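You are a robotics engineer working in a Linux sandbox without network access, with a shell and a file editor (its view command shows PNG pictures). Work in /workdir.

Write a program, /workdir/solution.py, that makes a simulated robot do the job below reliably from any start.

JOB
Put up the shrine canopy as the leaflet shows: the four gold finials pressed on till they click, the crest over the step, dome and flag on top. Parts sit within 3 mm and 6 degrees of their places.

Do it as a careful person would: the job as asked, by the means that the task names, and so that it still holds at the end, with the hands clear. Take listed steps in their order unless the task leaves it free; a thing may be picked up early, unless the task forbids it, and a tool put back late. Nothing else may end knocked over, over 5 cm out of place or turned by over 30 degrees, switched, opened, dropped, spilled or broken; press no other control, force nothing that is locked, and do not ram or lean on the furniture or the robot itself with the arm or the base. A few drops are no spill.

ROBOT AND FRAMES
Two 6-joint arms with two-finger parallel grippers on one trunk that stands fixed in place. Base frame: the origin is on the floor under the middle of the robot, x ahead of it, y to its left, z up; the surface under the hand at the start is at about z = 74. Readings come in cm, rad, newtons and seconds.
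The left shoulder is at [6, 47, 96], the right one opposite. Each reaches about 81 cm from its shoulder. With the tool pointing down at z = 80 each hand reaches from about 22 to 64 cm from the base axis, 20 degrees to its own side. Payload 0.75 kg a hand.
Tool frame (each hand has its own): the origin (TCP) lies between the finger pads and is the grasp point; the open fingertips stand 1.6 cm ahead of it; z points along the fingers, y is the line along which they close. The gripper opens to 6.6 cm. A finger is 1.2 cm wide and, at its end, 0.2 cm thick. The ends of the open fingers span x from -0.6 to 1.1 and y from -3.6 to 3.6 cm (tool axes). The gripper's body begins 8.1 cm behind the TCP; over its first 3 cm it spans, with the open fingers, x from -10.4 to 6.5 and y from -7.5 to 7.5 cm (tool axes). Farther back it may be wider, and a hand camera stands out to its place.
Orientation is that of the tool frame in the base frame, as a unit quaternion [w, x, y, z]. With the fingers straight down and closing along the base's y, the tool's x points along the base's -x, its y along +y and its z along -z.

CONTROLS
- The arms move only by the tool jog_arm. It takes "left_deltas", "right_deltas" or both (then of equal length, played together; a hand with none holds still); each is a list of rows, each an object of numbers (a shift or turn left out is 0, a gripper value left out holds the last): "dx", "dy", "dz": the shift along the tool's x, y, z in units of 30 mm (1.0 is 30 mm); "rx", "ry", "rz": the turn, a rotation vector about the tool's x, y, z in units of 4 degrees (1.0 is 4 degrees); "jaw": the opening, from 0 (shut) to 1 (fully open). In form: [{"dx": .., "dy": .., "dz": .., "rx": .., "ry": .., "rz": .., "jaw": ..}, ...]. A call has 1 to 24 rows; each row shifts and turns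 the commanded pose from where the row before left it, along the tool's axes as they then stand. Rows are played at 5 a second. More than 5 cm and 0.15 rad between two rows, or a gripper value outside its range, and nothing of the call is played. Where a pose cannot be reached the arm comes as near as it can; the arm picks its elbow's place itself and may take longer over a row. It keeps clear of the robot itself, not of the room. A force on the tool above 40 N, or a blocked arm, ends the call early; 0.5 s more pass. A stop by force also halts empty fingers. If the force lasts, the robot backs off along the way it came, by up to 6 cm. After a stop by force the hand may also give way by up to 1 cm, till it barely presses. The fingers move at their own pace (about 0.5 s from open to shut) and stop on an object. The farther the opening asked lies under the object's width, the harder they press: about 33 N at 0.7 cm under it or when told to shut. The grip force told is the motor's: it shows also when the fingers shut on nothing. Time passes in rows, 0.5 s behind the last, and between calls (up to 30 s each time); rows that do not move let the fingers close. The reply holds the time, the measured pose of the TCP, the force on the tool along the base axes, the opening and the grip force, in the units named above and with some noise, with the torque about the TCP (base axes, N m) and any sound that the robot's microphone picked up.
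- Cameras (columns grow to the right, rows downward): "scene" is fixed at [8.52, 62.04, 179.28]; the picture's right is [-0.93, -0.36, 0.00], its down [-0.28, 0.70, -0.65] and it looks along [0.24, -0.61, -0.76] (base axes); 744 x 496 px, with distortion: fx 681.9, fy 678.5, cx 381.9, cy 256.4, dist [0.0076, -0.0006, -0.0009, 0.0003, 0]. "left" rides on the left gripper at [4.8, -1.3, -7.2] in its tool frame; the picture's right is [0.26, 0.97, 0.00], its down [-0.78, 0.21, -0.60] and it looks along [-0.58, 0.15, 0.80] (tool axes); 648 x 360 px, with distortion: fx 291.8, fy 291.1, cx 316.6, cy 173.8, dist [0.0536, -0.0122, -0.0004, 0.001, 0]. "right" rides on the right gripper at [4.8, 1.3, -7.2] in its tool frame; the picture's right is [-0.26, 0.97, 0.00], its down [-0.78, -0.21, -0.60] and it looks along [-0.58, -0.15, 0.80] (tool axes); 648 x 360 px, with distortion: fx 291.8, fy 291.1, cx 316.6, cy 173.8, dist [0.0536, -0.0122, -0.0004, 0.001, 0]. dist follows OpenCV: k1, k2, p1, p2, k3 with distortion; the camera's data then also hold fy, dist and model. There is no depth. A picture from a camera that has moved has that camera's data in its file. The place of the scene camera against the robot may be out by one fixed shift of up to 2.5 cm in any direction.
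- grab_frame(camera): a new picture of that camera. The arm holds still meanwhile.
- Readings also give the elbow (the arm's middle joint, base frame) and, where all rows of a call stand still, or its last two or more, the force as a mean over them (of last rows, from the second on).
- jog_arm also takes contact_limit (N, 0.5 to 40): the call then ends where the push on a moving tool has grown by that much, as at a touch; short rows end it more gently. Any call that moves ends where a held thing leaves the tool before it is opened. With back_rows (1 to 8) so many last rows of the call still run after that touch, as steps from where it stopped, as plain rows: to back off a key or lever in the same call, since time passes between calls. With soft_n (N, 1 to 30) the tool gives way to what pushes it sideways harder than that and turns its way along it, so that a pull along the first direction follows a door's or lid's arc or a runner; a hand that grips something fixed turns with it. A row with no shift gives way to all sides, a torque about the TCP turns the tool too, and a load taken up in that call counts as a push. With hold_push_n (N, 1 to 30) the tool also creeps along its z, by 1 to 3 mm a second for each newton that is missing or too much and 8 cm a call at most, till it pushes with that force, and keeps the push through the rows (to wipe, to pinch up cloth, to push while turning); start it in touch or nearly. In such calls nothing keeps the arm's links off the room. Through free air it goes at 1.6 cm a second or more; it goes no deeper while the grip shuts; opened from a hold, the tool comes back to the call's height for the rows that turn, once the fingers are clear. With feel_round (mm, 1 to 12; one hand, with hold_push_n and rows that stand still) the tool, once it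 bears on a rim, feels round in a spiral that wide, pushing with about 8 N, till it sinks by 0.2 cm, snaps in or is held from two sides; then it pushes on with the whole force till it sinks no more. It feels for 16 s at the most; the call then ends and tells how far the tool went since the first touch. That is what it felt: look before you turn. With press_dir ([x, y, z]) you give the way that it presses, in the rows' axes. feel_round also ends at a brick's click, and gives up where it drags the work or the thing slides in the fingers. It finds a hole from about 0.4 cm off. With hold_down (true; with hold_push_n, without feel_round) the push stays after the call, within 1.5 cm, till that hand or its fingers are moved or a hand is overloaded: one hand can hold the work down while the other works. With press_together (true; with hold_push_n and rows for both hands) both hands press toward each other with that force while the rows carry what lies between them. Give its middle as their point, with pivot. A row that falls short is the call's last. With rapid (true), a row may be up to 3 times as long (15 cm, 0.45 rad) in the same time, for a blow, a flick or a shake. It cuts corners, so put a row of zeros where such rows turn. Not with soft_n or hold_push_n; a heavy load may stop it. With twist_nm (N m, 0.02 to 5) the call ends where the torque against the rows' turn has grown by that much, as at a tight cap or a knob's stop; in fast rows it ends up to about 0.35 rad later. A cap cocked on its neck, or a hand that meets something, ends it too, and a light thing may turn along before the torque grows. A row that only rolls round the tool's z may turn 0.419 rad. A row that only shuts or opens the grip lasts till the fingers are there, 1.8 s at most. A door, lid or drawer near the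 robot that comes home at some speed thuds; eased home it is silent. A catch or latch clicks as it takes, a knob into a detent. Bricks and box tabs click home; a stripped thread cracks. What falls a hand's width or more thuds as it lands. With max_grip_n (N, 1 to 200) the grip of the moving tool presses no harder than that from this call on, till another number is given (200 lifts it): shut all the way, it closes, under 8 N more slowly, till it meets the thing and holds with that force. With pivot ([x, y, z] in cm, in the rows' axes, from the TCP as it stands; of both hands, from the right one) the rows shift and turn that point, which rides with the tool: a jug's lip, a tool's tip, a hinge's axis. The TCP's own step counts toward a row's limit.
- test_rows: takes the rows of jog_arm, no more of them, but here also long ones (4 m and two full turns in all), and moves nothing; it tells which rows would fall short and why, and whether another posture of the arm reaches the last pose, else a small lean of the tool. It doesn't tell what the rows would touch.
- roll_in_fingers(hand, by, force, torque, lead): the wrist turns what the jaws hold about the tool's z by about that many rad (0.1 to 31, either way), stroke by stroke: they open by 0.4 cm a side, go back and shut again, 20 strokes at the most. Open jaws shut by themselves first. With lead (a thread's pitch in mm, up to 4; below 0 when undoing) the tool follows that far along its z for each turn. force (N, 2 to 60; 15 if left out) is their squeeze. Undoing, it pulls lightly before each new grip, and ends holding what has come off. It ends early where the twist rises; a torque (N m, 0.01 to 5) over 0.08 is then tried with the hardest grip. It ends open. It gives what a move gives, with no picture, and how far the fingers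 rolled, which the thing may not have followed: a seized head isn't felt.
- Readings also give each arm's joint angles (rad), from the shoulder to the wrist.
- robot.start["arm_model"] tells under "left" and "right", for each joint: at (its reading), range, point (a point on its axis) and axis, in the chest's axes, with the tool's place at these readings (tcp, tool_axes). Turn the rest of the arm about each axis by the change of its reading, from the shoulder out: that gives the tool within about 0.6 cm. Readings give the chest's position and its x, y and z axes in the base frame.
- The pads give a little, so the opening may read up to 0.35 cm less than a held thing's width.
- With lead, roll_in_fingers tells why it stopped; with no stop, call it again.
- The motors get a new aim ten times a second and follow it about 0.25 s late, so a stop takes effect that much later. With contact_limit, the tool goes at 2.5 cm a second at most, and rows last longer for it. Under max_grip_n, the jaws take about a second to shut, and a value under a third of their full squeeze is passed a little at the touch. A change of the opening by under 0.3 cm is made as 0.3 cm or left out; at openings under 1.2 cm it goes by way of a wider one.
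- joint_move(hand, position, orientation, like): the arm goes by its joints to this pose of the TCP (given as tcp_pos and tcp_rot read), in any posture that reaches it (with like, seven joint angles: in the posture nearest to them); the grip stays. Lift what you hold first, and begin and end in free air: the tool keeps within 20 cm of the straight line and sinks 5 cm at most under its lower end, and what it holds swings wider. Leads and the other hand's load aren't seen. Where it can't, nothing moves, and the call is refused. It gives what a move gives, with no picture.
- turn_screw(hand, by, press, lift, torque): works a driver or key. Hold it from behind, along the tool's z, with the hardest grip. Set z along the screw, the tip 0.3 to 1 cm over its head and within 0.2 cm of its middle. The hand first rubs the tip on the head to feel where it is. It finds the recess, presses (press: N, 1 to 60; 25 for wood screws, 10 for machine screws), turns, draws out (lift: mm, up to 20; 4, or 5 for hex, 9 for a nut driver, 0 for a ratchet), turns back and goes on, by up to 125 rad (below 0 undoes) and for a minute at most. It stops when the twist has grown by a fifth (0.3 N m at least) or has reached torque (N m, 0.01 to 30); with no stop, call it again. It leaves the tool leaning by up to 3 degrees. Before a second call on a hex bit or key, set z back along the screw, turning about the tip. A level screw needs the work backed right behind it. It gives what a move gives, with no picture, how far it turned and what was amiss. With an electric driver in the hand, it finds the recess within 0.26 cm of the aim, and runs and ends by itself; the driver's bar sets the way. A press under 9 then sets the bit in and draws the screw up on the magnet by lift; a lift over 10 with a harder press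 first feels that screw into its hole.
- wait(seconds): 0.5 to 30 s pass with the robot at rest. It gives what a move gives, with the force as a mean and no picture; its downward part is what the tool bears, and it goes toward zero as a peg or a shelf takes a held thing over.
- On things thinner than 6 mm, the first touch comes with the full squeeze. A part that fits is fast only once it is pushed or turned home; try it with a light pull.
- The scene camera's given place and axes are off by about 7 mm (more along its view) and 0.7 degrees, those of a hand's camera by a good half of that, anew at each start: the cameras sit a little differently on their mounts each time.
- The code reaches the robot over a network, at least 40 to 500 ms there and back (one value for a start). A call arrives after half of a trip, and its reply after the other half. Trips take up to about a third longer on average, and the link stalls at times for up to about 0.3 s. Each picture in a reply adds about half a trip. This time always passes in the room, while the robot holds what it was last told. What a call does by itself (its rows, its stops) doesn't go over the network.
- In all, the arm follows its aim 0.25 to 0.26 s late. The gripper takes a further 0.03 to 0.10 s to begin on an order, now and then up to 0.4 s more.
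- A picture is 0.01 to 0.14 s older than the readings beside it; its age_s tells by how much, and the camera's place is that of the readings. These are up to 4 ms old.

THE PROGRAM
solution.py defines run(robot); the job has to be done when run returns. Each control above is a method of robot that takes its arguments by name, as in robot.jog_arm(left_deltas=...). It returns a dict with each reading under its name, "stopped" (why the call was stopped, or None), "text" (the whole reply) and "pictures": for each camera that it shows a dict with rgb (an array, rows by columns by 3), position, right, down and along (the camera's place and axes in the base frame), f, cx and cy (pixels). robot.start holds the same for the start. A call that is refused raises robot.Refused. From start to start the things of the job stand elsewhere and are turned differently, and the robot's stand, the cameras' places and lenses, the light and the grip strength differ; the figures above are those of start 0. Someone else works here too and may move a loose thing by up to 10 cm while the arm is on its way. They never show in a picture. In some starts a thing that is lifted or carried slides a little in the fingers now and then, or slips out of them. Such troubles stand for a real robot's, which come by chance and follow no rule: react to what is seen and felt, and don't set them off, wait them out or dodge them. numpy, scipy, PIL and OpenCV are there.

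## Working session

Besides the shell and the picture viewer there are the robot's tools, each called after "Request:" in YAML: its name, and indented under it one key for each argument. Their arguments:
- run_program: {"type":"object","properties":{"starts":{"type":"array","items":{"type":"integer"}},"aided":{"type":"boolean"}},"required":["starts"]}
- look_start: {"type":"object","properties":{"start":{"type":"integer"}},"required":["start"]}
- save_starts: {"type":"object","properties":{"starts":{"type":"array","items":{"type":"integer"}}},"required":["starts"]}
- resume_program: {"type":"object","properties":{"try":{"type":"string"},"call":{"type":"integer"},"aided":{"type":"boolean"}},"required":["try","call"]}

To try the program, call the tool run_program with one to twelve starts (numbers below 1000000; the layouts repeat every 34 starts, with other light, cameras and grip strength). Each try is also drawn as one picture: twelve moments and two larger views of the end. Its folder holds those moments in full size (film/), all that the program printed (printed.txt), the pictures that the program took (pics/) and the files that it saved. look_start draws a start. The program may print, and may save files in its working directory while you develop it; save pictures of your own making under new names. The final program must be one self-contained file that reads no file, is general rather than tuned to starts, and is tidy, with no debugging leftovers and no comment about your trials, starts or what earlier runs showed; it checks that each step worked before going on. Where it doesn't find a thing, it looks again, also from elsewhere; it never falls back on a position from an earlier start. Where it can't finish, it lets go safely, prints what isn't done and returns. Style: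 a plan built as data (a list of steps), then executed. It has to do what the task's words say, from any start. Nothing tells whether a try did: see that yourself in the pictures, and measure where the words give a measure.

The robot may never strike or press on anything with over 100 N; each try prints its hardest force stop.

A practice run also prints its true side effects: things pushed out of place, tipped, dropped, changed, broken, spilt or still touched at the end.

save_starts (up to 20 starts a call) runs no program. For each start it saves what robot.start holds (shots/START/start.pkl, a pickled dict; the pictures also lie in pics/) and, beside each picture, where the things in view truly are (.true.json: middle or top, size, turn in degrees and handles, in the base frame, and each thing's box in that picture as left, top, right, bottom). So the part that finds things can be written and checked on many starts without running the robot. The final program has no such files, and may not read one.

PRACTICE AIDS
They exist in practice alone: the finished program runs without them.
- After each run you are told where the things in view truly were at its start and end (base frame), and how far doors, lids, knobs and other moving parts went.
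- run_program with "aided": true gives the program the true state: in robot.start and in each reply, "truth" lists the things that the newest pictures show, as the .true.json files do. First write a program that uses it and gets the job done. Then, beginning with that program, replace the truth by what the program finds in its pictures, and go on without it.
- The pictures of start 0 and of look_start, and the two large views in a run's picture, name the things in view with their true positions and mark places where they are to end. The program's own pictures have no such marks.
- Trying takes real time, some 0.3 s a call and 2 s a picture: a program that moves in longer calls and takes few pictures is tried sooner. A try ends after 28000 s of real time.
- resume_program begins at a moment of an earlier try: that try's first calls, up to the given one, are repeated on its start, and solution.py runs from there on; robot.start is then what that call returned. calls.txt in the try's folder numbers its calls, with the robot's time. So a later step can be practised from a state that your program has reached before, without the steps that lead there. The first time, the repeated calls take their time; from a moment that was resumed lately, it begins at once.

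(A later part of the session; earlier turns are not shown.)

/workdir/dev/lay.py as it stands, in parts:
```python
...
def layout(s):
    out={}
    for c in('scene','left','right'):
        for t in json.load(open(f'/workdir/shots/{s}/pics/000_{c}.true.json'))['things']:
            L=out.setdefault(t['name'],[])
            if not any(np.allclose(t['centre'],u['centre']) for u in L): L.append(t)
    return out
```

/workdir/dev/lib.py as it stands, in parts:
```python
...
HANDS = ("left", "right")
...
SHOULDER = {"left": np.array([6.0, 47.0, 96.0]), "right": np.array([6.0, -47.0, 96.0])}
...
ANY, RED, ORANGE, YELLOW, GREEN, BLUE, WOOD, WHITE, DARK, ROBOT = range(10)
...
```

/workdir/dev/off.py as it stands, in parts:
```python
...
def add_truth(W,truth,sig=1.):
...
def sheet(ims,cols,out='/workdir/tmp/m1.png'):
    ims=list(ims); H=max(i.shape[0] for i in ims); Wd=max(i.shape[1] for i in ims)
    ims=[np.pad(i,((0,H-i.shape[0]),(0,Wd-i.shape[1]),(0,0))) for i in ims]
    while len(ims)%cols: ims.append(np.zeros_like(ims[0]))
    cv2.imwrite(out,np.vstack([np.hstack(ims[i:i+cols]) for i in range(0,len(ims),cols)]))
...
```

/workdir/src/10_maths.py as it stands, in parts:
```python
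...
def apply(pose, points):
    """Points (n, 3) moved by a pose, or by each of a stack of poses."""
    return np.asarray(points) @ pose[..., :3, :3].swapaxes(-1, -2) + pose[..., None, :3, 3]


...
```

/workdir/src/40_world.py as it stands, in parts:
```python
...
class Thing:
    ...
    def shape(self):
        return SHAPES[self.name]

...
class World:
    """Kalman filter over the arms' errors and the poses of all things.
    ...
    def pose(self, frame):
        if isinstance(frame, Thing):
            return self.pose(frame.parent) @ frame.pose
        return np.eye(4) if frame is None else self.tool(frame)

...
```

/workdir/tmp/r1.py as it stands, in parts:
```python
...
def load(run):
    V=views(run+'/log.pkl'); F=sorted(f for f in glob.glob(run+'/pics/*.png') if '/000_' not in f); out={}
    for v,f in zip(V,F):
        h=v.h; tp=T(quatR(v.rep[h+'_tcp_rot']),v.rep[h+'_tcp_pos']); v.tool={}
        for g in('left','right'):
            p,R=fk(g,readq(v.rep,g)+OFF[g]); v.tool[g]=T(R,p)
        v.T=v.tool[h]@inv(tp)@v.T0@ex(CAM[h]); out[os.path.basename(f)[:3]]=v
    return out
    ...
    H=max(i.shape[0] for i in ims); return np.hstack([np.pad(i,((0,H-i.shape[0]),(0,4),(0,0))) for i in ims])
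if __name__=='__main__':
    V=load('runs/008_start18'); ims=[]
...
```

```bash
cd /workdir && cat src/30_vision.py src/40_world.py
```

```text
# ---------------------------------------------------------------- pictures

def colour_table():
    """For each RGB value (32 levels a channel), how well it fits each colour class."""
    levels = (np.indices((32, 32, 32)).reshape(3, -1).T * 8 + 4).astype(np.float32) / 255
    hue, sat, val = cv2.cvtColor(levels[None], cv2.COLOR_RGB2HSV)[0].T

    def above(value, edge, soft):
        return np.clip((value - edge) / soft + 0.5, 0, 1)

    def hues(low, high, soft=6):
        off = np.abs((hue - (low + high) / 2 + 180) % 360 - 180)
        return above(-off, (low - high) / 2, soft)

    table = np.ones((10, len(hue)), np.float32)
    table[RED] = hues(-22, 13) * above(sat, 0.16, 0.1) * above(val, 0.33, 0.15)
    table[ORANGE] = hues(12, 36) * above(sat, 0.5, 0.15) * above(val, 0.45, 0.15)
    table[YELLOW] = hues(33, 68) * above(sat, 0.3, 0.15) * above(val, 0.25, 0.1)
    table[GREEN] = hues(80, 170, 15) * above(sat, 0.14, 0.1) * above(val, 0.1, 0.06)
    table[BLUE] = hues(200, 255, 15) * above(sat, 0.25, 0.15) * above(val, 0.14, 0.08)
    table[WOOD] = hues(13, 38) * above(sat, 0.2, 0.1) * above(-sat, -0.66, 0.1) * above(val, 0.2, 0.1)
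    table[WHITE] = above(-sat, -0.24, 0.12) * above(val, 0.36, 0.1)
    table[DARK] = above(-val, -0.62, 0.2)
    table[ROBOT] = above(-val, -0.33, 0.1) * above(-sat * val, -0.09, 0.05)
    return table


COLOUR_TABLE = colour_table()


def colour_code(rgb):
    level = np.minimum(rgb, 255).astype(np.int32) >> 3
    return level[..., 0] << 10 | level[..., 1] << 5 | level[..., 2]


class Lens:
    """Projection of a hand camera, and its given place in the tool frame."""

    def __init__(self, picture, tool):
        self.focal = np.array([picture["f"], picture.get("fy", picture["f"])])
        self.centre = np.array([picture["cx"], picture["cy"]])
        self.dist = np.array(picture.get("dist", np.zeros(5)), float)
        self.size = np.array(picture["rgb"].shape[1::-1])
        self.mount = inv(tool) @ camera_pose(picture)

    def project(self, points):
        flat = np.clip(points[..., :2] / np.maximum(points[..., 2:], 1e-3), -1.6, 1.6)
        x, y = flat[..., 0], flat[..., 1]
        r2, (k1, k2, p1, p2) = x * x + y * y, self.dist[:4]
        gain = 1 + k1 * r2 + k2 * r2 * r2 + 2 * p1 * y + 2 * p2 * x
        return np.stack([x * gain + p2 * r2, y * gain + p1 * r2], -1) * self.focal + self.centre

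    def rays(self, pixels):
        """Directions, scaled to a depth of 1."""
        rays = np.c_[(pixels - self.centre) / self.focal, np.ones(len(pixels))]
        for _ in range(4):
            rays[:, :2] += (pixels - self.project(rays)) / self.focal
        return rays

    def inside(self, pixels, border=4):
        return ((pixels > border) & (pixels < self.size - 1 - border)).all(-1)


def camera_pose(picture):
    left, _, right = np.linalg.svd(np.array([picture["right"], picture["down"], picture["along"]], float).T)
    pose = shift(picture["position"])
    pose[:3, :3] = left @ right
    return pose


class View:
    """A picture, with its colour cast taken out by the grey that it shows."""

    def __init__(self, hand, lens, rgb, joints):
        self.hand, self.lens, self.joints = hand, lens, joints
        some = rgb[::4, ::4].reshape(-1, 3).astype(np.float32)
        top, low = some.max(1), some.min(1)
        grey = some[(top - low < 0.24 * top) & (low > 80) & (top < 235)]
        gain = np.ones(3, np.float32)
        if len(grey) > 300:
            gain = np.median(grey.mean(1, keepdims=True) / grey, axis=0)
        self.image = rgb.astype(np.float32) * gain
        self.codes = colour_code(cv2.blur(self.image, (2, 2), anchor=(0, 0)))

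    def sample(self, pixels):
        return cv2.remap(self.image, pixels.astype(np.float32), None, cv2.INTER_LINEAR,
                         borderMode=cv2.BORDER_REPLICATE)

    def find_edges(self, pixels, normals, sides, reach):
        """Offsets along the normals to edges between the expected colours; NaN if none."""
        steps = np.arange(-2 * int(reach.max() + 4), 2 * int(reach.max() + 4) + 1) / 2
        line = pixels[:, None] + steps[:, None] * normals[:, None]
        along = normals[:, None, ::-1] * (0.8, -0.8)
        profile = (self.sample(line - along) + self.sample(line) + self.sample(line + along)) / 3
        codes, offsets = colour_code(profile), steps[4:-4]
        contrast = norm(profile[:, 6:-2] - profile[:, 2:-6], axis=2)
        fit = np.ones(contrast.shape, np.float32)
        for colour, here, there in ((sides[:, :1], codes[:, :-8], codes[:, 8:]),
                                    (sides[:, 1:], codes[:, 8:], codes[:, :-8])):
            fit *= COLOUR_TABLE[np.where(colour == ROBOT, ANY, colour), here]
            fit *= 1 - np.isin(colour, (RED, YELLOW, GREEN, BLUE)) * 0.8 * COLOUR_TABLE[colour, there]
            fit *= 1 - np.isin(colour, (ANY, WHITE)) * COLOUR_TABLE[ROBOT, here]
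        nearness = np.exp(-0.5 * (offsets / reach[:, None]) ** 2) * (np.abs(offsets) <= reach[:, None])
        best, rows = (contrast * fit * nearness).argmax(1), np.arange(len(pixels))
        window = profile[rows[:, None], best[:, None] + np.arange(9)]
        step = window[:, -1] - window[:, 0]
        share = ((window - window[:, :1]) * step[:, None]).sum(2) / ((step * step).sum(1, keepdims=True) + 1e-6)
        fine = 1.75 - 0.5 * share[:, 1:-1].sum(1)
        good = (contrast[rows, best] > 10) & (fit[rows, best] > 0.15) & (np.abs(fine) < 1.0)
        return np.where(good, offsets[best] + fine, np.nan)


class Scene:
    """Placed shapes, pooled for ray casts from the origin and for distance tests."""

    def __init__(self, placed):
        planes, balls = [], []
        for shape, pose in placed:
            normals = shape.planes[..., :3] @ pose[:3, :3].T
            planes.append(np.dstack([normals, shape.planes[..., 3] + normals @ pose[:3, 3]]))
            balls.append(np.c_[apply(pose, shape.balls[:, :3]), shape.balls[:, 3]])
        self.planes, self.balls = np.vstack(planes).astype(np.float32), np.vstack(balls).astype(np.float32)
        self.colours = np.concatenate([shape.colours for shape, _ in placed])
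        self.solid = np.concatenate([shape.solid for shape, _ in placed])
        self.owners = np.concatenate([np.full(len(shape.colours), k) for k, (shape, _) in enumerate(placed)])

    def cast(self, rays):
        """For each ray: its multiple at the first hit, the colour there and whose it is."""
        rays = rays.astype(np.float32)
        gap = (self.balls[:, :3] ** 2).sum(1) - self.balls[:, 3] ** 2
        ray, piece = np.nonzero(unit(rays) @ self.balls[:, :3].T >= np.where(gap > 0, np.sqrt(np.abs(gap)), -1e3))
        planes = self.planes[piece]
        slope = np.einsum("pfk,pk->pf", planes[..., :3], rays[ray]) + 1e-12
        cross = planes[..., 3] / slope
        enter, leave = np.where(slope < 0, cross, -np.inf).max(1), np.where(slope > 0, cross, np.inf).min(1)
        hits = np.nonzero((enter < leave) & (enter > 0))[0]
        hits = hits[np.argsort(-enter[hits])]
        depth, colour, owner = np.full(len(rays), np.inf), np.zeros(len(rays), int), np.full(len(rays), -1)
        depth[ray[hits]], colour[ray[hits]] = enter[hits], self.colours[piece[hits]]
        owner[ray[hits]] = self.owners[piece[hits]]
        return depth, colour, owner

    def room(self, balls, limit=3.0):
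        """Least distance from each set of balls (..., n, 4) to the shapes, up to a limit."""
        flat = balls.reshape(-1, 4).astype(np.float32)
        out = np.full(len(flat), limit, np.float32)
        low, high = flat[:, :3].min(0), flat[:, :3].max(0)
        apart = norm(self.balls[:, :3] - np.clip(self.balls[:, :3], low, high), axis=1)
        for owner in np.unique(self.owners[self.solid & (apart < self.balls[:, 3] + flat[:, 3].max() + limit)]):
            mine = np.nonzero(self.solid & (self.owners == owner))[0]
            middle = self.balls[mine, :3].mean(0)
            extent = (norm(self.balls[mine, :3] - middle, axis=1) + self.balls[mine, 3]).max()
            near = np.nonzero(norm(flat[:, :3] - middle, axis=1) < extent + flat[:, 3] + limit)[0]
            some = flat[near]
            for k in mine:
                close = np.nonzero(((some[:, :3] - self.balls[k, :3]) ** 2).sum(1)
                                   < (some[:, 3] + self.balls[k, 3] + limit) ** 2)[0]
                beyond = self.planes[k, :, :3] @ some[close, :3].T - self.planes[k, :, 3:]
                out[near[close]] = np.minimum(out[near[close]], beyond.max(0, initial=-np.inf) - some[close, 3])
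        return out.reshape(balls.shape[:-1]).min(-1)


@dataclass
class Edges:
    """Edge points that a picture should show, in the frames of their things."""
    owners: np.ndarray
    points: np.ndarray
    tangents: np.ndarray
    sides: np.ndarray


def edge_normals(lens, points, tangents):
    along = unit(lens.project(points + 0.01 * tangents) - lens.project(points))
    return along[:, ::-1] * (1, -1)


def visible_edges(lens, placed, tracked):
    """Edges of the first `tracked` shapes, which are placed in the camera's frame."""
    found = []
    for k, (shape, pose) in enumerate(placed[:tracked]):
        planes = shape.planes.reshape(-1, 4)
        front = (planes[:, :3] @ inv(pose)[:3, 3] > planes[:, 3])[shape.faces]
        keep = np.where(shape.smooth, front[:, 0] != front[:, 1], front.any(1))
        points, tangents = shape.points[keep], shape.tangents[keep]
        found.append(np.c_[np.full(len(points), k), points, tangents, apply(pose, points), tangents @ pose[:3, :3].T])
    found = np.vstack(found)
    found = found[(found[:, 9] > 2) & lens.inside(lens.project(found[:, 7:10]))]
    scene = Scene(placed)
    found = found[(1 - scene.cast(found[:, 7:10])[0]) * found[:, 9] < 0.06]
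    cells = (lens.project(found[:, 7:10]) // 3).astype(int) @ (1, 1000)
    found = found[np.unique(cells, return_index=True)[1]]
    normals = edge_normals(lens, found[:, 7:10], found[:, 10:13]) / lens.focal
    rays = (found[:, 7:10] / found[:, 9:10])[:, None] + np.c_[normals, np.zeros(len(found))][:, None] * np.array(
        [-2.4, -0.6, 0.6, 2.4])[:, None]
    depth, colour, owner = (a.reshape(-1, 4) for a in scene.cast(rays.reshape(-1, 3)))
    own = owner == found[:, :1]
    keep = (colour[:, 0] == colour[:, 1]) & (colour[:, 2] == colour[:, 3]) & (own[:, 0] == own[:, 1]) & (own[:, 2] == own[:, 3])
    keep &= (colour[:, 1] != colour[:, 2]) & (own & (colour != ANY)).any(1)
    keep &= ~(~own & (depth < found[:, 9:10] - 1.0)).any(1)
    return Edges(found[keep, 0].astype(int), found[keep, 1:4], found[keep, 4:7], colour[keep, 1:3])


# ---------------------------------------------------------------- the model of the table

def spread(xy, z, lean, yaw):
    """Standard deviations of a pose; the two angles are in degrees."""
    return np.array([xy, xy, z, lean * DEG, lean * DEG, yaw * DEG])


JOINT_SPREAD = np.array([1.0, 1.0, 1.2, 2.0, 2.5, 2.5]) * DEG
MOUNT_SPREAD = spread(0.35, 0.35, 0.35, 0.35)
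WOBBLE_SPREAD = spread(0.07, 0.07, 0.12, 0.12)
MODEL_SPREAD = spread(0.012, 0.015, 0.1, 0.1)
SEATED = spread(0.04, 0.03, 0.5, 0.6)


@dataclass(eq=False)
class Thing:
    """A body in the model. Its pose is relative to its parent: a thing, a hand or None."""
    name: str
    pose: np.ndarray
    parent: object
    index: int
    seen: tuple = (0, 0)
    done: bool = False

    @property
    def shape(self):
        return SHAPES[self.name]

    @property
    def state(self):
        return slice(self.index, self.index + 6)


class World:
    """Kalman filter over the arms' errors and the poses of all things.

    An arm's errors are its joint offsets, its camera's mount, and a small wobble of the
    tool that holds only near the posture in which it was measured.
    """

    def __init__(self, start):
        self.joints, self.gap = {}, {}
        self.read(start)
        self.lens = {h: Lens(start["pictures"][h], forward(h, self.joints[h])) for h in HANDS}
        self.errors = {h: np.zeros((3, 6)) for h in HANDS}
        self.measured_at = dict(self.joints)
        self.cov = np.diag(np.tile(np.r_[JOINT_SPREAD, MOUNT_SPREAD, WOBBLE_SPREAD], 2) ** 2)
        self.things = []

    def read(self, reply):
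        """Take over a reply's readings; the tool's pose is read finer than the joints."""
        for hand in HANDS:
            joints = np.delete(reply[f"{hand}_joint angles"], 2)
            tool = shift(reply[f"{hand}_tcp_pos"])
            tool[:3, :3] = Rotation.from_quat(np.roll(reply[f"{hand}_tcp_rot"], -1)).as_matrix()
            self.joints[hand] = self.refine(hand, joints, tool)
            self.gap[hand] = reply[f"{hand}_finger_gap"]

    @staticmethod
    def refine(hand, joints, tool):
        weight = 1 / spread(0.012, 0.012, 0.04, 0.04)
        matrix = np.vstack([jacobian(hand, joints) * weight[:, None], np.eye(6) / 0.0006])
        miss = to_twist(inv(forward(hand, joints)) @ tool) * weight
        return joints + np.linalg.lstsq(matrix, np.r_[miss, np.zeros(6)], rcond=None)[0]

    # -- poses

    def wobble_kept(self, hand, joints):
        return np.exp(-norm(joints - self.measured_at[hand]) / 0.5)

    def tool(self, hand, joints=None):
        joints = self.joints[hand] if joints is None else joints
        offsets, _, wobble = self.errors[hand]
        return forward(hand, joints + offsets) @ from_twist(wobble * self.wobble_kept(hand, joints))

    def mount(self, hand):
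        return self.lens[hand].mount @ from_twist(self.errors[hand][1])

    def camera(self, view):
        return self.tool(view.hand, view.joints) @ self.mount(view.hand)

    def pose(self, frame):
        if isinstance(frame, Thing):
            return self.pose(frame.parent) @ frame.pose
        return np.eye(4) if frame is None else self.tool(frame)

    def motion(self, frame):
        """Twist of a thing or tool, in the base frame, for each number of the state."""
        if isinstance(frame, Thing):
            matrix = self.motion(frame.parent)
            matrix[:, frame.state] = adjoint(self.pose(frame))
            return matrix
        matrix = np.zeros((6, len(self.cov)))
        if frame is not None:
            at, outer = 18 * HANDS.index(frame), adjoint(self.tool(frame))
            matrix[:, at:at + 6] = outer @ jacobian(frame, self.joints[frame] + self.errors[frame][0])
            matrix[:, at + 12:at + 18] = outer
        return matrix

    def doubt(self, thing, other, point=(0, 0, 0)):
        """Standard deviations, in the thing's axes, of one of its points against another frame."""
        matrix = adjoint(inv(self.pose(thing) @ shift(point))) @ (self.motion(thing) - self.motion(other))
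        return np.sqrt(np.diag(matrix @ self.cov @ matrix.T))

    def family(self, frame):
        """A thing, or what a hand holds, with all that stands on it."""
        members = [frame] if isinstance(frame, Thing) else []
        return members + [m for thing in self.things if thing.parent == frame for m in self.family(thing)]

    def robot_shapes(self, hand):
        tool, half = self.tool(hand), self.gap[hand] / 2
        return [(FINGERS[0], tool @ shift(0, half, 0)), (FINGERS[1], tool @ shift(0, -half, 0)), (PALM, tool),
                (ARM, links(hand, self.joints[hand] + self.errors[hand][0])[3])]

    def placed(self, things):
        return [(thing.shape, self.pose(thing)) for thing in things]

    # -- changes

    def add(self, name, pose, parent, sigma):
        thing = Thing(name, pose, parent, len(self.cov))
        self.cov = np.pad(self.cov, (0, 6))
        self.things.append(thing)
        self.put(thing, pose, parent, sigma)
        return thing

    def put(self, thing, pose, parent, sigma):
        """Forget where the thing was; sigma is in the parent's axes."""
        thing.pose, thing.parent = pose, parent
        self.cov[thing.state] = self.cov[:, thing.state] = 0
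        self.loosen(thing, sigma, self.pose(parent) @ shift(pose[:3, 3]))

    def loosen(self, thing, sigma, frame=None):
        """The thing may have moved by so much in a frame (its own by default)."""
        matrix = np.eye(6) if frame is None else adjoint(inv(self.pose(thing)) @ frame)
        self.cov[thing.state, thing.state] += matrix @ np.diag(sigma ** 2) @ matrix.T

    def attach(self, thing, parent):
        """From now on the thing moves with another parent."""
        self.settle_wobble()
        pose, change = self.pose(thing), np.eye(len(self.cov))
        change[thing.state] = adjoint(inv(pose)) @ (self.motion(thing) - self.motion(parent))
        self.cov = change @ self.cov @ change.T
        thing.pose, thing.parent = inv(self.pose(parent)) @ pose, parent

    def settle_wobble(self):
        for k, hand in enumerate(HANDS):
            kept, part = self.wobble_kept(hand, self.joints[hand]), slice(18 * k + 12, 18 * k + 18)
            self.errors[hand][2] *= kept
            self.cov[part] *= kept
            self.cov[:, part] *= kept
            self.cov[part, part] += np.diag((1.01 - kept ** 2) * WOBBLE_SPREAD ** 2)
            self.measured_at[hand] = self.joints[hand]

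    def snapshot(self):
        return {h: e.copy() for h, e in self.errors.items()}, {t: t.pose for t in self.things}, self.cov.copy()

    def restore(self, snapshot, change=None):
        errors, poses, cov = snapshot
        self.cov = cov.copy()
        change = np.zeros(len(cov)) if change is None else change
        for k, hand in enumerate(HANDS):
            self.errors[hand] = errors[hand] + change[18 * k:18 * k + 18].reshape(3, 6)
        for thing, pose in poses.items():
            thing.pose = pose @ from_twist(change[thing.state])

    # -- measuring

    def in_camera(self, view, things):
        """The things, and after them the robot, as shapes in the camera's frame."""
        back = inv(self.camera(view))
        placed = self.placed(things) + self.robot_shapes(view.hand)[:2] + self.robot_shapes(OTHER[view.hand])
        return [(shape, back @ pose) for shape, pose in placed]

    def update(self, view):
        """Fit the model to a fresh picture. Things that don't match it are left out of the fit."""
        self.settle_wobble()
        prior, left_out = self.snapshot(), {}
        for _ in range(3):
            self.restore(prior)
            seen = self.fit(view, prior, left_out)
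            wrong = {t: n for t, n in seen.items() if n[1] >= 8 and n[0] < 0.3 * n[1]}
            if not wrong:
                break
            left_out.update(wrong)
        for thing in self.things:
            thing.seen = {**seen, **left_out}.get(thing, (0, 0))

    def fit(self, view, prior, left_out):
        """Iterated update; returns (edge points matched, expected) for each thing in view."""
        lens, cov, at = view.lens, prior[2], 18 * HANDS.index(view.hand)
        back = inv(self.camera(view))
        middles = np.array([apply(back @ self.pose(t), [t.shape.middle])[0] for t in self.things]).reshape(-1, 3)
        things = [t for t, m in zip(self.things, middles)
                  if (m[2] * np.array([1.2, 0.7]) + 1.6 * t.shape.radius > np.abs(m[:2])).all()]
        eye = self.motion(view.hand)
        eye[:, at + 6:at + 12] = adjoint(inv(back))
        maps = [adjoint(inv(self.pose(t))) @ (self.motion(t) - eye) for t in things]
        change, seen, drawn, limit = np.zeros(len(cov)), {}, None, 18.0
        while things:
            placed = self.in_camera(view, things)
            poses = np.array([pose for _, pose in placed])
            where = lens.project(apply(poses[:len(things)], [(0, 0, 0), (0, 0, 5), (4, 0, 0)]))
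            if drawn is None or np.abs(where - drawn).max() > 2.5:
                edges, drawn = visible_edges(lens, placed, len(things)), where
            if not len(edges.owners):
                break
            rot = poses[edges.owners, :3, :3]
            points = np.einsum("nij,nj->ni", rot, edges.points) + poses[edges.owners, :3, 3]
            normals = edge_normals(lens, points, np.einsum("nij,nj->ni", rot, edges.tangents))
            pixels = lens.project(points)
            slope = np.stack([((lens.project(points + 0.01 * rot[:, :, k]) - pixels) * normals).sum(1)
                              for k in range(3)], 1) / 0.01
            rows = np.c_[slope, np.cross(edges.points, slope)]
            doubts = np.array([m @ cov @ m.T for m in maps])[edges.owners]
            reach = np.minimum(2 + 2.5 * np.sqrt(np.einsum("ni,nij,nj->n", rows, doubts, rows)), limit)
            offsets = view.find_edges(pixels, normals, edges.sides, reach)
            found, offsets = np.isfinite(offsets), np.nan_to_num(offsets)
            groups = [(k, np.nonzero(edges.owners == k)[0]) for k, t in enumerate(things) if t not in left_out]
            misses, before = offsets.copy(), change
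            for scale in (2.0, 4.0, 5.0):
                noise = np.maximum(0.5, reach / scale)
                weights = found / (noise ** 2 + misses ** 2)
                info, pull = np.zeros_like(cov), np.zeros(len(cov))
                for k, mine in groups:
                    own = rows[mine].T * weights[mine] @ rows[mine]
                    soften = maps[k].T @ inv(np.eye(6) + own * MODEL_SPREAD ** 2)
                    info += soften @ own @ maps[k]
                    pull += soften @ (rows[mine].T @ (weights * offsets)[mine] + own @ maps[k] @ before)
                after = np.linalg.solve(np.eye(len(cov)) + cov @ info, cov)
                change = after @ pull
                steps = np.array([m @ (change - before) for m in maps])
                misses = offsets - (rows * steps[edges.owners]).sum(1)
            self.restore(prior, change)
            self.cov = (after + after.T) / 2
            seen = {things[k]: (int((found & (np.abs(misses) < 1.2))[mine].sum()), len(mine)) for k, mine in groups}
            if limit <= 2.5:
                break
            limit = max(2.5, 0.62 * reach.max())
        return seen
```

```bash
cd /workdir && cat dev/build.sh dev/off.py dev/lay.py tmp/t1.py
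```

```text
#!/bin/bash
# build.sh [extra files]: concatenates src into lib.py (and, with extras, into solution.py)
cd /workdir; cat src/*.py > dev/lib.py
cat src/*.py "$@" > solution.py
"""offline helpers (not part of the solution)"""
import sys,pickle,glob,os,time; sys.path.insert(0,'/workdir/dev')
from lib import *
np.set_printoptions(precision=2,suppress=True,linewidth=200)
def add_truth(W,truth,sig=1.):
    t={}
    for x in truth: t.setdefault(x['name'],x)
    P=lambda x,dy,z:shift(x['centre'][0],x['centre'][1],z)@turn(2,x['yaw']*DEG)@shift(0,dy,0)
    s=spread(.3*sig,.03,.1,1.*sig)
    W.add('plinth',P(t['canopy plinth'],.9,74),None,s)
    a=W.add('tray',P(t['back screen'],-11,74),None,s)
    for n,x,y in PARTS_TRAY: W.add(n,shift(x,y,2),a,SEATED)
    a=W.add('tray',P(t['canopy roof'],-5,74),None,s)
    for n,x,y in ROOF_TRAY: W.add(n,shift(x,y,2),a,SEATED)
    d=t.get('dome')
    if d and d['tilt']<5: W.add('dome',P(d,0,d['foot_top_z'][0]+1.2),None,s)
    d=t.get('saffron flag')
    if d and d['tilt']>80: W.add('flag',P(d,0,74.45)@turn(0,d['tilt']*DEG)@shift(-1.35,0,-2.05),None,spread(.4,.1,5,5))
def pics(run):
    log=pickle.load(open(run+'/log.pkl','rb')); F=sorted(f for f in glob.glob(run+'/pics/*.png') if '/000_' not in f); last=log[0][2]; i=0
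    for n,k,rep,*c in log:
        if 'left_tcp_pos' in rep: last=rep
        if n=='grab_frame': yield os.path.basename(F[i])[:-4],k['camera'],last,rep['pictures'][k['camera']]; i+=1
def view_of(W,h,rep,pic):
    W.read(rep); W.joints[h]=W.refine(h,W.joints[h],camera_pose(pic)@inv(W.lens[h].mount))
    return View(h,W.lens[h],pic['rgb'],W.joints[h])
def overlay(W,v,sc=2,robot=False,things=None,title=''):
    things=W.things if things is None else things
    placed=W.in_camera(v,things); im=cv2.resize(np.clip(v.image,0,255).astype(np.uint8)[...,::-1],None,fx=sc,fy=sc,interpolation=cv2.INTER_CUBIC)
    px=lambda p:tuple(np.round(((p+.5)*sc-.5)*16).astype(int))
    if things:
        e=visible_edges(v.lens,placed,len(things))
        if len(e.owners):
            poses=np.array([p for _,p in placed]); rot=poses[e.owners,:3,:3]
            P=np.einsum('nij,nj->ni',rot,e.points)+poses[e.owners,:3,3]; n=edge_normals(v.lens,P,np.einsum('nij,nj->ni',rot,e.tangents)); u=v.lens.project(P)
            o=v.find_edges(u,n,e.sides,np.full(len(u),2.5))
            for a,b in zip(u,o): cv2.circle(im,px(a),int(8*sc),(255,0,255) if not np.isfinite(b) else (255,255,0) if abs(b)<.6 else (255,0,0),-1,cv2.LINE_AA,4)
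    if robot:
        for s,p in placed[len(things):]:
            for q in s.pieces:
                P=apply(p,np.vstack([q.lower,q.upper])); k=len(q.lower)
                for i,j in [(i,(i+1)%k) for i in range(k)]+[(k+i,k+(i+1)%k) for i in range(k)]+[(i,k+i) for i in range(k)]:
                    L=P[i]+np.linspace(0,1,12)[:,None]*(P[j]-P[i]); L=L[L[:,2]>.8]
                    if len(L)>1: cv2.polylines(im,[((v.lens.project(L)+.5)*sc).astype(np.int32)],False,(0,255,0),1)
    im=im[::-1,::-1].copy(); cv2.putText(im,title,(5,18),0,.6,(255,0,255),2); return im
def sheet(ims,cols,out='/workdir/tmp/m1.png'):
    ims=list(ims); H=max(i.shape[0] for i in ims); Wd=max(i.shape[1] for i in ims)
    ims=[np.pad(i,((0,H-i.shape[0]),(0,Wd-i.shape[1]),(0,0))) for i in ims]
    while len(ims)%cols: ims.append(np.zeros_like(ims[0]))
    cv2.imwrite(out,np.vstack([np.hstack(ims[i:i+cols]) for i in range(0,len(ims),cols)]))
def cal18(W):
    W.errors['left'][0]=np.radians([-.2,.5,-.5,-.4,2.2,-2.9]); W.errors['right'][0]=np.radians([.4,.6,-1.1,-1.3,1.5,2.2])
    W.errors['left'][1]=np.r_[-.36,.3,.45,np.radians([-.28,-.05,.17])]; W.errors['right'][1]=np.r_[-.02,-.2,-.44,np.radians([-.22,-.31,-.12])]
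    for k in(0,18): W.cov[k:k+12,k:k+12]*=.05
def errs(W): return ' | '.join('%s %s %s'%(np.degrees(e[0]).round(1),e[1,:3].round(2),np.degrees(e[1,3:]).round(1)) for e in W.errors.values())
import json,glob,numpy as np
def layout(s):
    out={}
    for c in('scene','left','right'):
        for t in json.load(open(f'/workdir/shots/{s}/pics/000_{c}.true.json'))['things']:
            L=out.setdefault(t['name'],[])
            if not any(np.allclose(t['centre'],u['centre']) for u in L): L.append(t)
    return out
import sys; sys.path.insert(0,'/workdir/dev')
from off import *
run='runs/014_start18'; start=pickle.load(open(run+'/log.pkl','rb'))[0][2]
W=World(start); cal18(W); add_truth(W,start['truth']); ims={}
for name,h,rep,pic in pics(run):
    v=view_of(W,h,rep,pic); t=time.time(); W.update(v)
    print(name,'%.2fs'%(time.time()-t),' '.join('%s %d/%d'%(t.name[:4],*t.seen) for t in W.things if t.seen[1]))
    ims[name[:3]]=overlay(W,v,1.25,True,title=name)
print(errs(W))
for t in W.things: print(t.name,t.pose[:3,3],np.degrees(to_twist(t.pose)[3:]))
sheet([ims[k] for k in('008','021','033','040','052','069')],2)
```

View /workdir/start0/pics/000_scene.png

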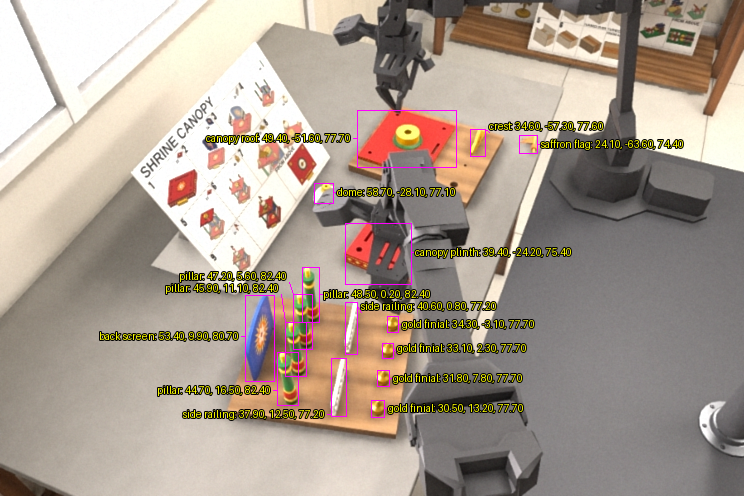

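```bash
cd /workdir && ls runs runs/014_start18 && cat dev/explore_base.py dev/e18.py && python3 -c "
import sys; sys.path.insert(0,'dev')
from lay import *
for k,v in layout(0).items():
    for t in v: print(t)
"
```

```text
runs:
002_start1
004_start0
005_start0
006_start18
006_start21
006_start30
006_start6
007_start18
008_start18
009_start18
009_start6
010_start6
011_start18
012_start18
013_start18
014_start18

runs/014_start18:
calls.txt
film
film.png
log.pkl
pics
printed.txt
solution.py
import pickle, time
DOWN=np.diag([-1.,1,-1])
def toolR(az,tilt,roll=0):
    return Rz(np.radians(az))@Ry(-np.radians(tilt))@DOWN@Rz(np.radians(roll))
CAMP={'left':np.array([4.78,-1.28,-7.24]),'right':np.array([4.78,1.28,-7.24])}
CAMA={'left':np.array([-.576,.154,.803]),'right':np.array([-.576,-.154,.803])}
CAMD={'left':np.array([-.776,.208,-.596]),'right':np.array([-.776,-.208,-.596])}
class X:
    def __init__(s,robot):
        s.r=robot; s.last=robot.start; s.log=[('start',{},robot.start,None)]
        s.cmd={h:s.pose(h) for h in('left','right')}
    def call(s,name,**k):
        rep=getattr(s.r,name)(**k)
        s.log.append((name,k,rep,dict(s.cmd)))
        if 'left_tcp_pos' in rep: s.last=rep
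        return rep
    def pose(s,h): return np.array(s.last[h+'_tcp_pos'],float),quatR(s.last[h+'_tcp_rot'])
    def rows(s,p0,R0,p1,R1,step=2.0,ang=0.1):
        rv=Rot.from_matrix(R0.T@R1).as_rotvec()
        n=int(max(1,np.ceil(np.linalg.norm(p1-p0)/step),np.ceil(np.linalg.norm(rv)/ang)))
        out=[];R=R0
        for i in range(n):
            d=R.T@(p1-p0)/n/3; w=np.degrees(rv/n)/4
            out.append(dict(dx=float(d[0]),dy=float(d[1]),dz=float(d[2]),rx=float(w[0]),ry=float(w[1]),rz=float(w[2])))
            R=R@Rot.from_rotvec(rv/n).as_matrix()
        return out
    def move(s,h,p,R,step=2.0,quiet=False,**k):
        p=np.array(p,float)
        if ik(h,p,R) is None: print('UNREACHABLE',h,p); return None
        p0,R0=s.cmd[h]
        rows=s.rows(p0,R0,p,R,step)
        s.cmd[h]=(p,R)
        for i in range(0,len(rows),24):
            rep=s.call('jog_arm',**{h+'_deltas':rows[i:i+24]},**k)
            if rep['stopped']: print('STOP',rep['stopped']); s.cmd[h]=s.pose(h); break
        p1,R1=s.pose(h)
        if not quiet: print(len(s.log)-1,h,'move',np.round(p,1),'err',np.round(p1-p,2),np.round(np.degrees(Rot.from_matrix(R1@R.T).as_rotvec()),1),rep[h+'_contact_force'])
        return rep
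    def look(s,h,target,dist,az,tilt,roll=0,up=0.25):
        R=toolR(az,tilt,roll); d=CAMA[h]-up*CAMD[h]; d/=np.linalg.norm(d)
        p=np.array(target)-R@(d*dist+CAMP[h])
        if s.move(h,p,R): s.call('wait',seconds=0.5); s.grab(h)
    def jaw(s,h,v,**k): return s.call('jog_arm',**{h+'_deltas':[{'jaw':v}]},**k)
    def grab(s,c): return s.call('grab_frame',camera=c)
    def thing(s,n,i=0): return [t for t in s.r.start['truth'] if t['name']==n][i]
    def save(s): pickle.dump(s.log,open('log.pkl','wb'))
def jrows(h,qs):
    out=[]
    for a,b in zip(qs[:-1],qs[1:]):
        p0,R0=fk(h,a); p1,R1=fk(h,b); d=R0.T@(p1-p0)/3; w=np.degrees(Rot.from_matrix(R0.T@R1).as_rotvec())/4
        out.append(dict(zip(('dx','dy','dz','rx','ry','rz'),map(float,np.r_[d,w]))))
    return out
def jmove(s,h,q,step=3.,ang=.13,hold=0,**k):
    q0=s.q[h]; n=1
    while True:
        qs=[q0+(q-q0)*i/n for i in range(n+1)]; rows=jrows(h,qs)
        if all(np.linalg.norm([r['dx'],r['dy'],r['dz']])*3<=step and np.radians(4*np.linalg.norm([r['rx'],r['ry'],r['rz']]))<=ang for r in rows): break
        n+=1
    rows+=[{}]*hold
    s.q[h]=np.array(q); s.cmd[h]=fk(h,q)
    for i in range(0,len(rows),24):
        rep=s.call('jog_arm',**{h+'_deltas':rows[i:i+24]},**k)
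        if rep['stopped']: print('STOP',rep['stopped']); s.cmd[h]=s.pose(h); s.q[h]=q6of(rep,h); break
    return rep
X.jmove=jmove
LO=np.array([-3.05,-1.8,.25,-3.05,-1.8,-3.05]); HI=np.array([3.05,1.2,3.1,3.05,2.15,3.05])
def readq(rep,h):
    q=q6of(rep,h); p,R,e,w,J=fk(h,q,True)
    r=np.r_[(rep[h+'_tcp_pos']-p)/.012,Rot.from_matrix(quatR(rep[h+'_tcp_rot'])@R.T).as_rotvec()/.0007,np.zeros(6)]
    A=np.vstack([J[:3]/.012,J[3:]/.0007,np.eye(6)/.00055])
    return q+np.linalg.lstsq(A,r,rcond=None)[0]
def true(s,h): return fk(h,readq(s.last,h)+s.off[h])
def ikn(h,p,R,like):
    c=[ik(h,np.array(p,float),R,f) for f in(False,True)]
    assert c[0] is not None,('unreachable',h,p)
    return min(c,key=lambda q:np.abs(q-like).sum()+100*((q<LO)|(q>HI)).any())
def goto(s,h,p,R,n=0,tol=.1,step=2.,line=False,**k):
    p=np.array(p,float); qt=ikn(h,p,R,s.q[h])-s.off[h]
    if line:
        p0,R0=s.true(h); m=int(np.ceil(np.linalg.norm(p-p0)/3))
        for i in range(1,m): s.jmove(h,ikn(h,p0+(p-p0)*i/m,R,s.q[h])-s.off[h]+s.bias(h,qt),step=step)
    rep=s.jmove(h,qt+s.bias(h,qt),step=step,**k)
    for i in range(n):
        if np.linalg.norm(s.true(h)[0]-p)<tol: break
        rep=s.jmove(h,s.q[h]+.8*(qt-readq(s.last,h)))
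    p1,R1=s.true(h); print(len(s.log)-1,h,'goto',p.round(1),'err',(p1-p).round(2),np.degrees(Rot.from_matrix(R1@R.T).as_rotvec()).round(1),rep[h+'_contact_force'],rep[h+'_finger_gap'])
def bias(s,h,qt):
    d=qt-readq(s.last,h)
    return np.where(d>0,[.003,.010,.005,.003,.003,.004],[-.003,-.024,-.009,-.003,-.003,-.004])*np.minimum(1,abs(d)/.01)
X.true=true; X.goto=goto; X.bias=bias
def run(robot):
    x=X(robot); x.q={h:ik(h,*x.pose(h)) for h in('left','right')}
    x.off={'left':np.radians([-.2,.5,-.5,-.4,2.2,-2.9]),'right':np.radians([.4,.6,-1.1,-1.3,1.5,2.2])}
    try: go(x)
    finally: x.save()
L,Rr='left','right'
PL=lambda a,b,c=0:np.array([44.199+.052*a+.999*b,2.947-.999*a+.052*b,76.8+c])
def camat(x,h,tgt,dist,az,tilt,roll=0):
    R=toolR(az,tilt,roll); d=CAMA[h]-.2*CAMD[h]; d/=np.linalg.norm(d)
    x.goto(h,np.array(tgt)-R@(d*dist+CAMP[h]),R); x.call('wait',seconds=.5); x.grab(h)
def pick(x,h,p,R,jaw=.5,up=12):
    p=np.array(p); x.jaw(h,jaw)
    x.goto(h,p+[0,0,up],R); x.goto(h,p,R,n=4,line=True); x.jaw(h,0); x.goto(h,p+[0,0,up],R,line=True)
def jm(x,h,q):
    p,R=fk(h,q); w=Rot.from_matrix(R).as_quat()[[3,0,1,2]]; t=x.last['clock']
    rep=x.call('joint_move',hand=h,position=[float(v) for v in p],orientation=[float(v) for v in w],like=[float(v) for v in np.insert(q,2,0)])
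    x.q[h]=np.array(q); x.cmd[h]=fk(h,q)
    print('jm dt %.1f'%(rep['clock']-t),'q-read mrad',((q-readq(rep,h))*1000).round(1),rep['stopped']); return rep
def shift(x,h,d,n=1,extra=[],**k):
    R=x.cmd[h][1]; v=R.T@np.array(d,float)/3/n
    rep=x.call('jog_arm',**{h+'_deltas':[dict(dx=float(v[0]),dy=float(v[1]),dz=float(v[2]))]*n+extra},**k)
    if rep['stopped']: x.cmd[h]=x.pose(h)
    else: x.cmd[h]=(x.cmd[h][0]+d,R)
    x.q[h]=ikn(h,*x.cmd[h],x.q[h]); return rep
def tail(rep): return ' | '.join(l for l in rep['text'].split('\n') if not l.startswith(('left_','right_','chest','clock')))
{'name': 'canopy plinth', 'centre': [39.4, -24.2, 75.4], 'size': [19.0, 17.8, 2.8], 'yaw': -95.0, 'tilt': 0, 'foot_top_z': [74.0, 76.8], 'box': [345, 223, 411, 284]}
{'name': 'pillar', 'centre': [44.7, 16.5, 82.4], 'size': [2.2, 2.2, 15.6], 'yaw': -77.0, 'tilt': 0, 'foot_top_z': [74.6, 90.2], 'box': [277, 352, 298, 405]}
{'name': 'pillar', 'centre': [45.9, 11.1, 82.4], 'size': [2.2, 2.2, 15.6], 'yaw': -77.0, 'tilt': 0, 'foot_top_z': [74.6, 90.2], 'box': [285, 322, 306, 376]}
{'name': 'pillar', 'centre': [47.2, 5.6, 82.4], 'size': [2.2, 2.2, 15.6], 'yaw': -77.0, 'tilt': 0, 'foot_top_z': [74.6, 90.2], 'box': [293, 294, 312, 349]}
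{'name': 'pillar', 'centre': [48.5, 0.2, 82.4], 'size': [2.2, 2.2, 15.6], 'yaw': -77.0, 'tilt': 0, 'foot_top_z': [74.6, 90.2], 'box': [302, 267, 319, 322]}
{'name': 'back screen', 'centre': [53.4, 9.9, 80.7], 'size': [12.0, 0.6, 12.2], 'yaw': -77.0, 'tilt': 0, 'foot_top_z': [74.6, 86.8], 'box': [245, 295, 274, 381]}
{'name': 'side railing', 'centre': [37.9, 12.5, 77.2], 'size': [8.8, 0.6, 5.2], 'yaw': -77.0, 'tilt': 0, 'foot_top_z': [74.6, 79.8], 'box': [331, 358, 346, 416]}
{'name': 'side railing', 'centre': [40.6, 0.8, 77.2], 'size': [8.8, 0.6, 5.2], 'yaw': -77.0, 'tilt': 0, 'foot_top_z': [74.6, 79.8], 'box': [345, 302, 357, 354]}
{'name': 'canopy roof', 'centre': [49.4, -51.6, 77.7], 'size': [19.0, 16.0, 3.4], 'yaw': -94.0, 'tilt': 0, 'foot_top_z': [76.0, 79.4], 'box': [357, 110, 456, 167]}
{'name': 'dome', 'centre': [58.7, -28.1, 77.1], 'size': [5.5, 5.5, 6.2], 'yaw': -80.0, 'tilt': 0, 'foot_top_z': [74.0, 80.2], 'box': [314, 183, 333, 203]}
{'name': 'saffron flag', 'centre': [24.1, -63.6, 74.4], 'size': [4.0, 1.3, 6.9], 'yaw': 11.0, 'tilt': 96, 'foot_top_z': [73.2, 75.6], 'box': [519, 135, 537, 153]}
{'name': 'crest', 'centre': [34.6, -57.3, 77.6], 'size': [8.4, 0.6, 5.2], 'yaw': -94.0, 'tilt': 0, 'foot_top_z': [75.0, 80.2], 'box': [470, 129, 485, 156]}
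{'name': 'gold finial', 'centre': [30.5, 13.2, 77.7], 'size': [2.1, 2.1, 3.4], 'yaw': -77.0, 'tilt': 0, 'foot_top_z': [76.0, 79.4], 'box': [371, 400, 384, 417]}
{'name': 'gold finial', 'centre': [31.8, 7.8, 77.7], 'size': [2.1, 2.1, 3.4], 'yaw': -77.0, 'tilt': 0, 'foot_top_z': [76.0, 79.4], 'box': [377, 370, 389, 386]}
{'name': 'gold finial', 'centre': [33.1, 2.3, 77.7], 'size': [2.1, 2.1, 3.4], 'yaw': -77.0, 'tilt': 0, 'foot_top_z': [76.0, 79.4], 'box': [382, 343, 393, 358]}
{'name': 'gold finial', 'centre': [34.3, -3.1, 77.7], 'size': [2.1, 2.1, 3.4], 'yaw': -77.0, 'tilt': 0, 'foot_top_z': [76.0, 79.4], 'box': [387, 316, 398, 332]}
```

```bash
cd /workdir && cat > dev/plan_view.py <<'EOF'
import sys; sys.path.insert(0,'/workdir/dev')
from off import *
from lay import layout
def truth(s): return [t for v in layout(s).values() for t in v]
def world(s):
    start=pickle.load(open(f'/workdir/shots/{s}/start.pkl','rb')); W=World(start); add_truth(W,truth(s)); return W
def draw(W,title='',sc=2.6):
    im=np.full((int(85*sc),int(150*sc),3),235,np.uint8)
    px=lambda p:np.c_[(65-p[:,1])*sc,(85-p[:,0])*sc].astype(np.int32)
    col={RED:(40,40,220),WOOD:(110,160,200),YELLOW:(0,200,230),GREEN:(40,140,40),BLUE:(200,60,30),WHITE:(255,255,255),ORANGE:(0,120,255),DARK:(0,0,0),ANY:(120,120,120)}
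    for h in HANDS:
        c=tuple(int(v) for v in px(SHOULDER[h][None])[0])
        for r in(58,72): cv2.circle(im,c,int(r*sc),(190,190,190),1)
    for t in W.things:
        T=W.pose(t)
        for p in t.shape.pieces: cv2.fillConvexPoly(im,cv2.convexHull(px(apply(T,np.vstack([p.lower,p.upper])))),col[p.colour] if t.name not in('dome','leaflet') else (160,0,160))
    cv2.putText(im,title,(3,16),0,.6,(0,0,0),2); cv2.rectangle(im,(0,0),im.shape[1::-1],(0,0,0)); return im
if __name__=='__main__':
    sheet([draw(world(s),str(s)) for s in range(34)],5)
EOF
python3 dev/plan_view.py
```

```text
(no output)
```

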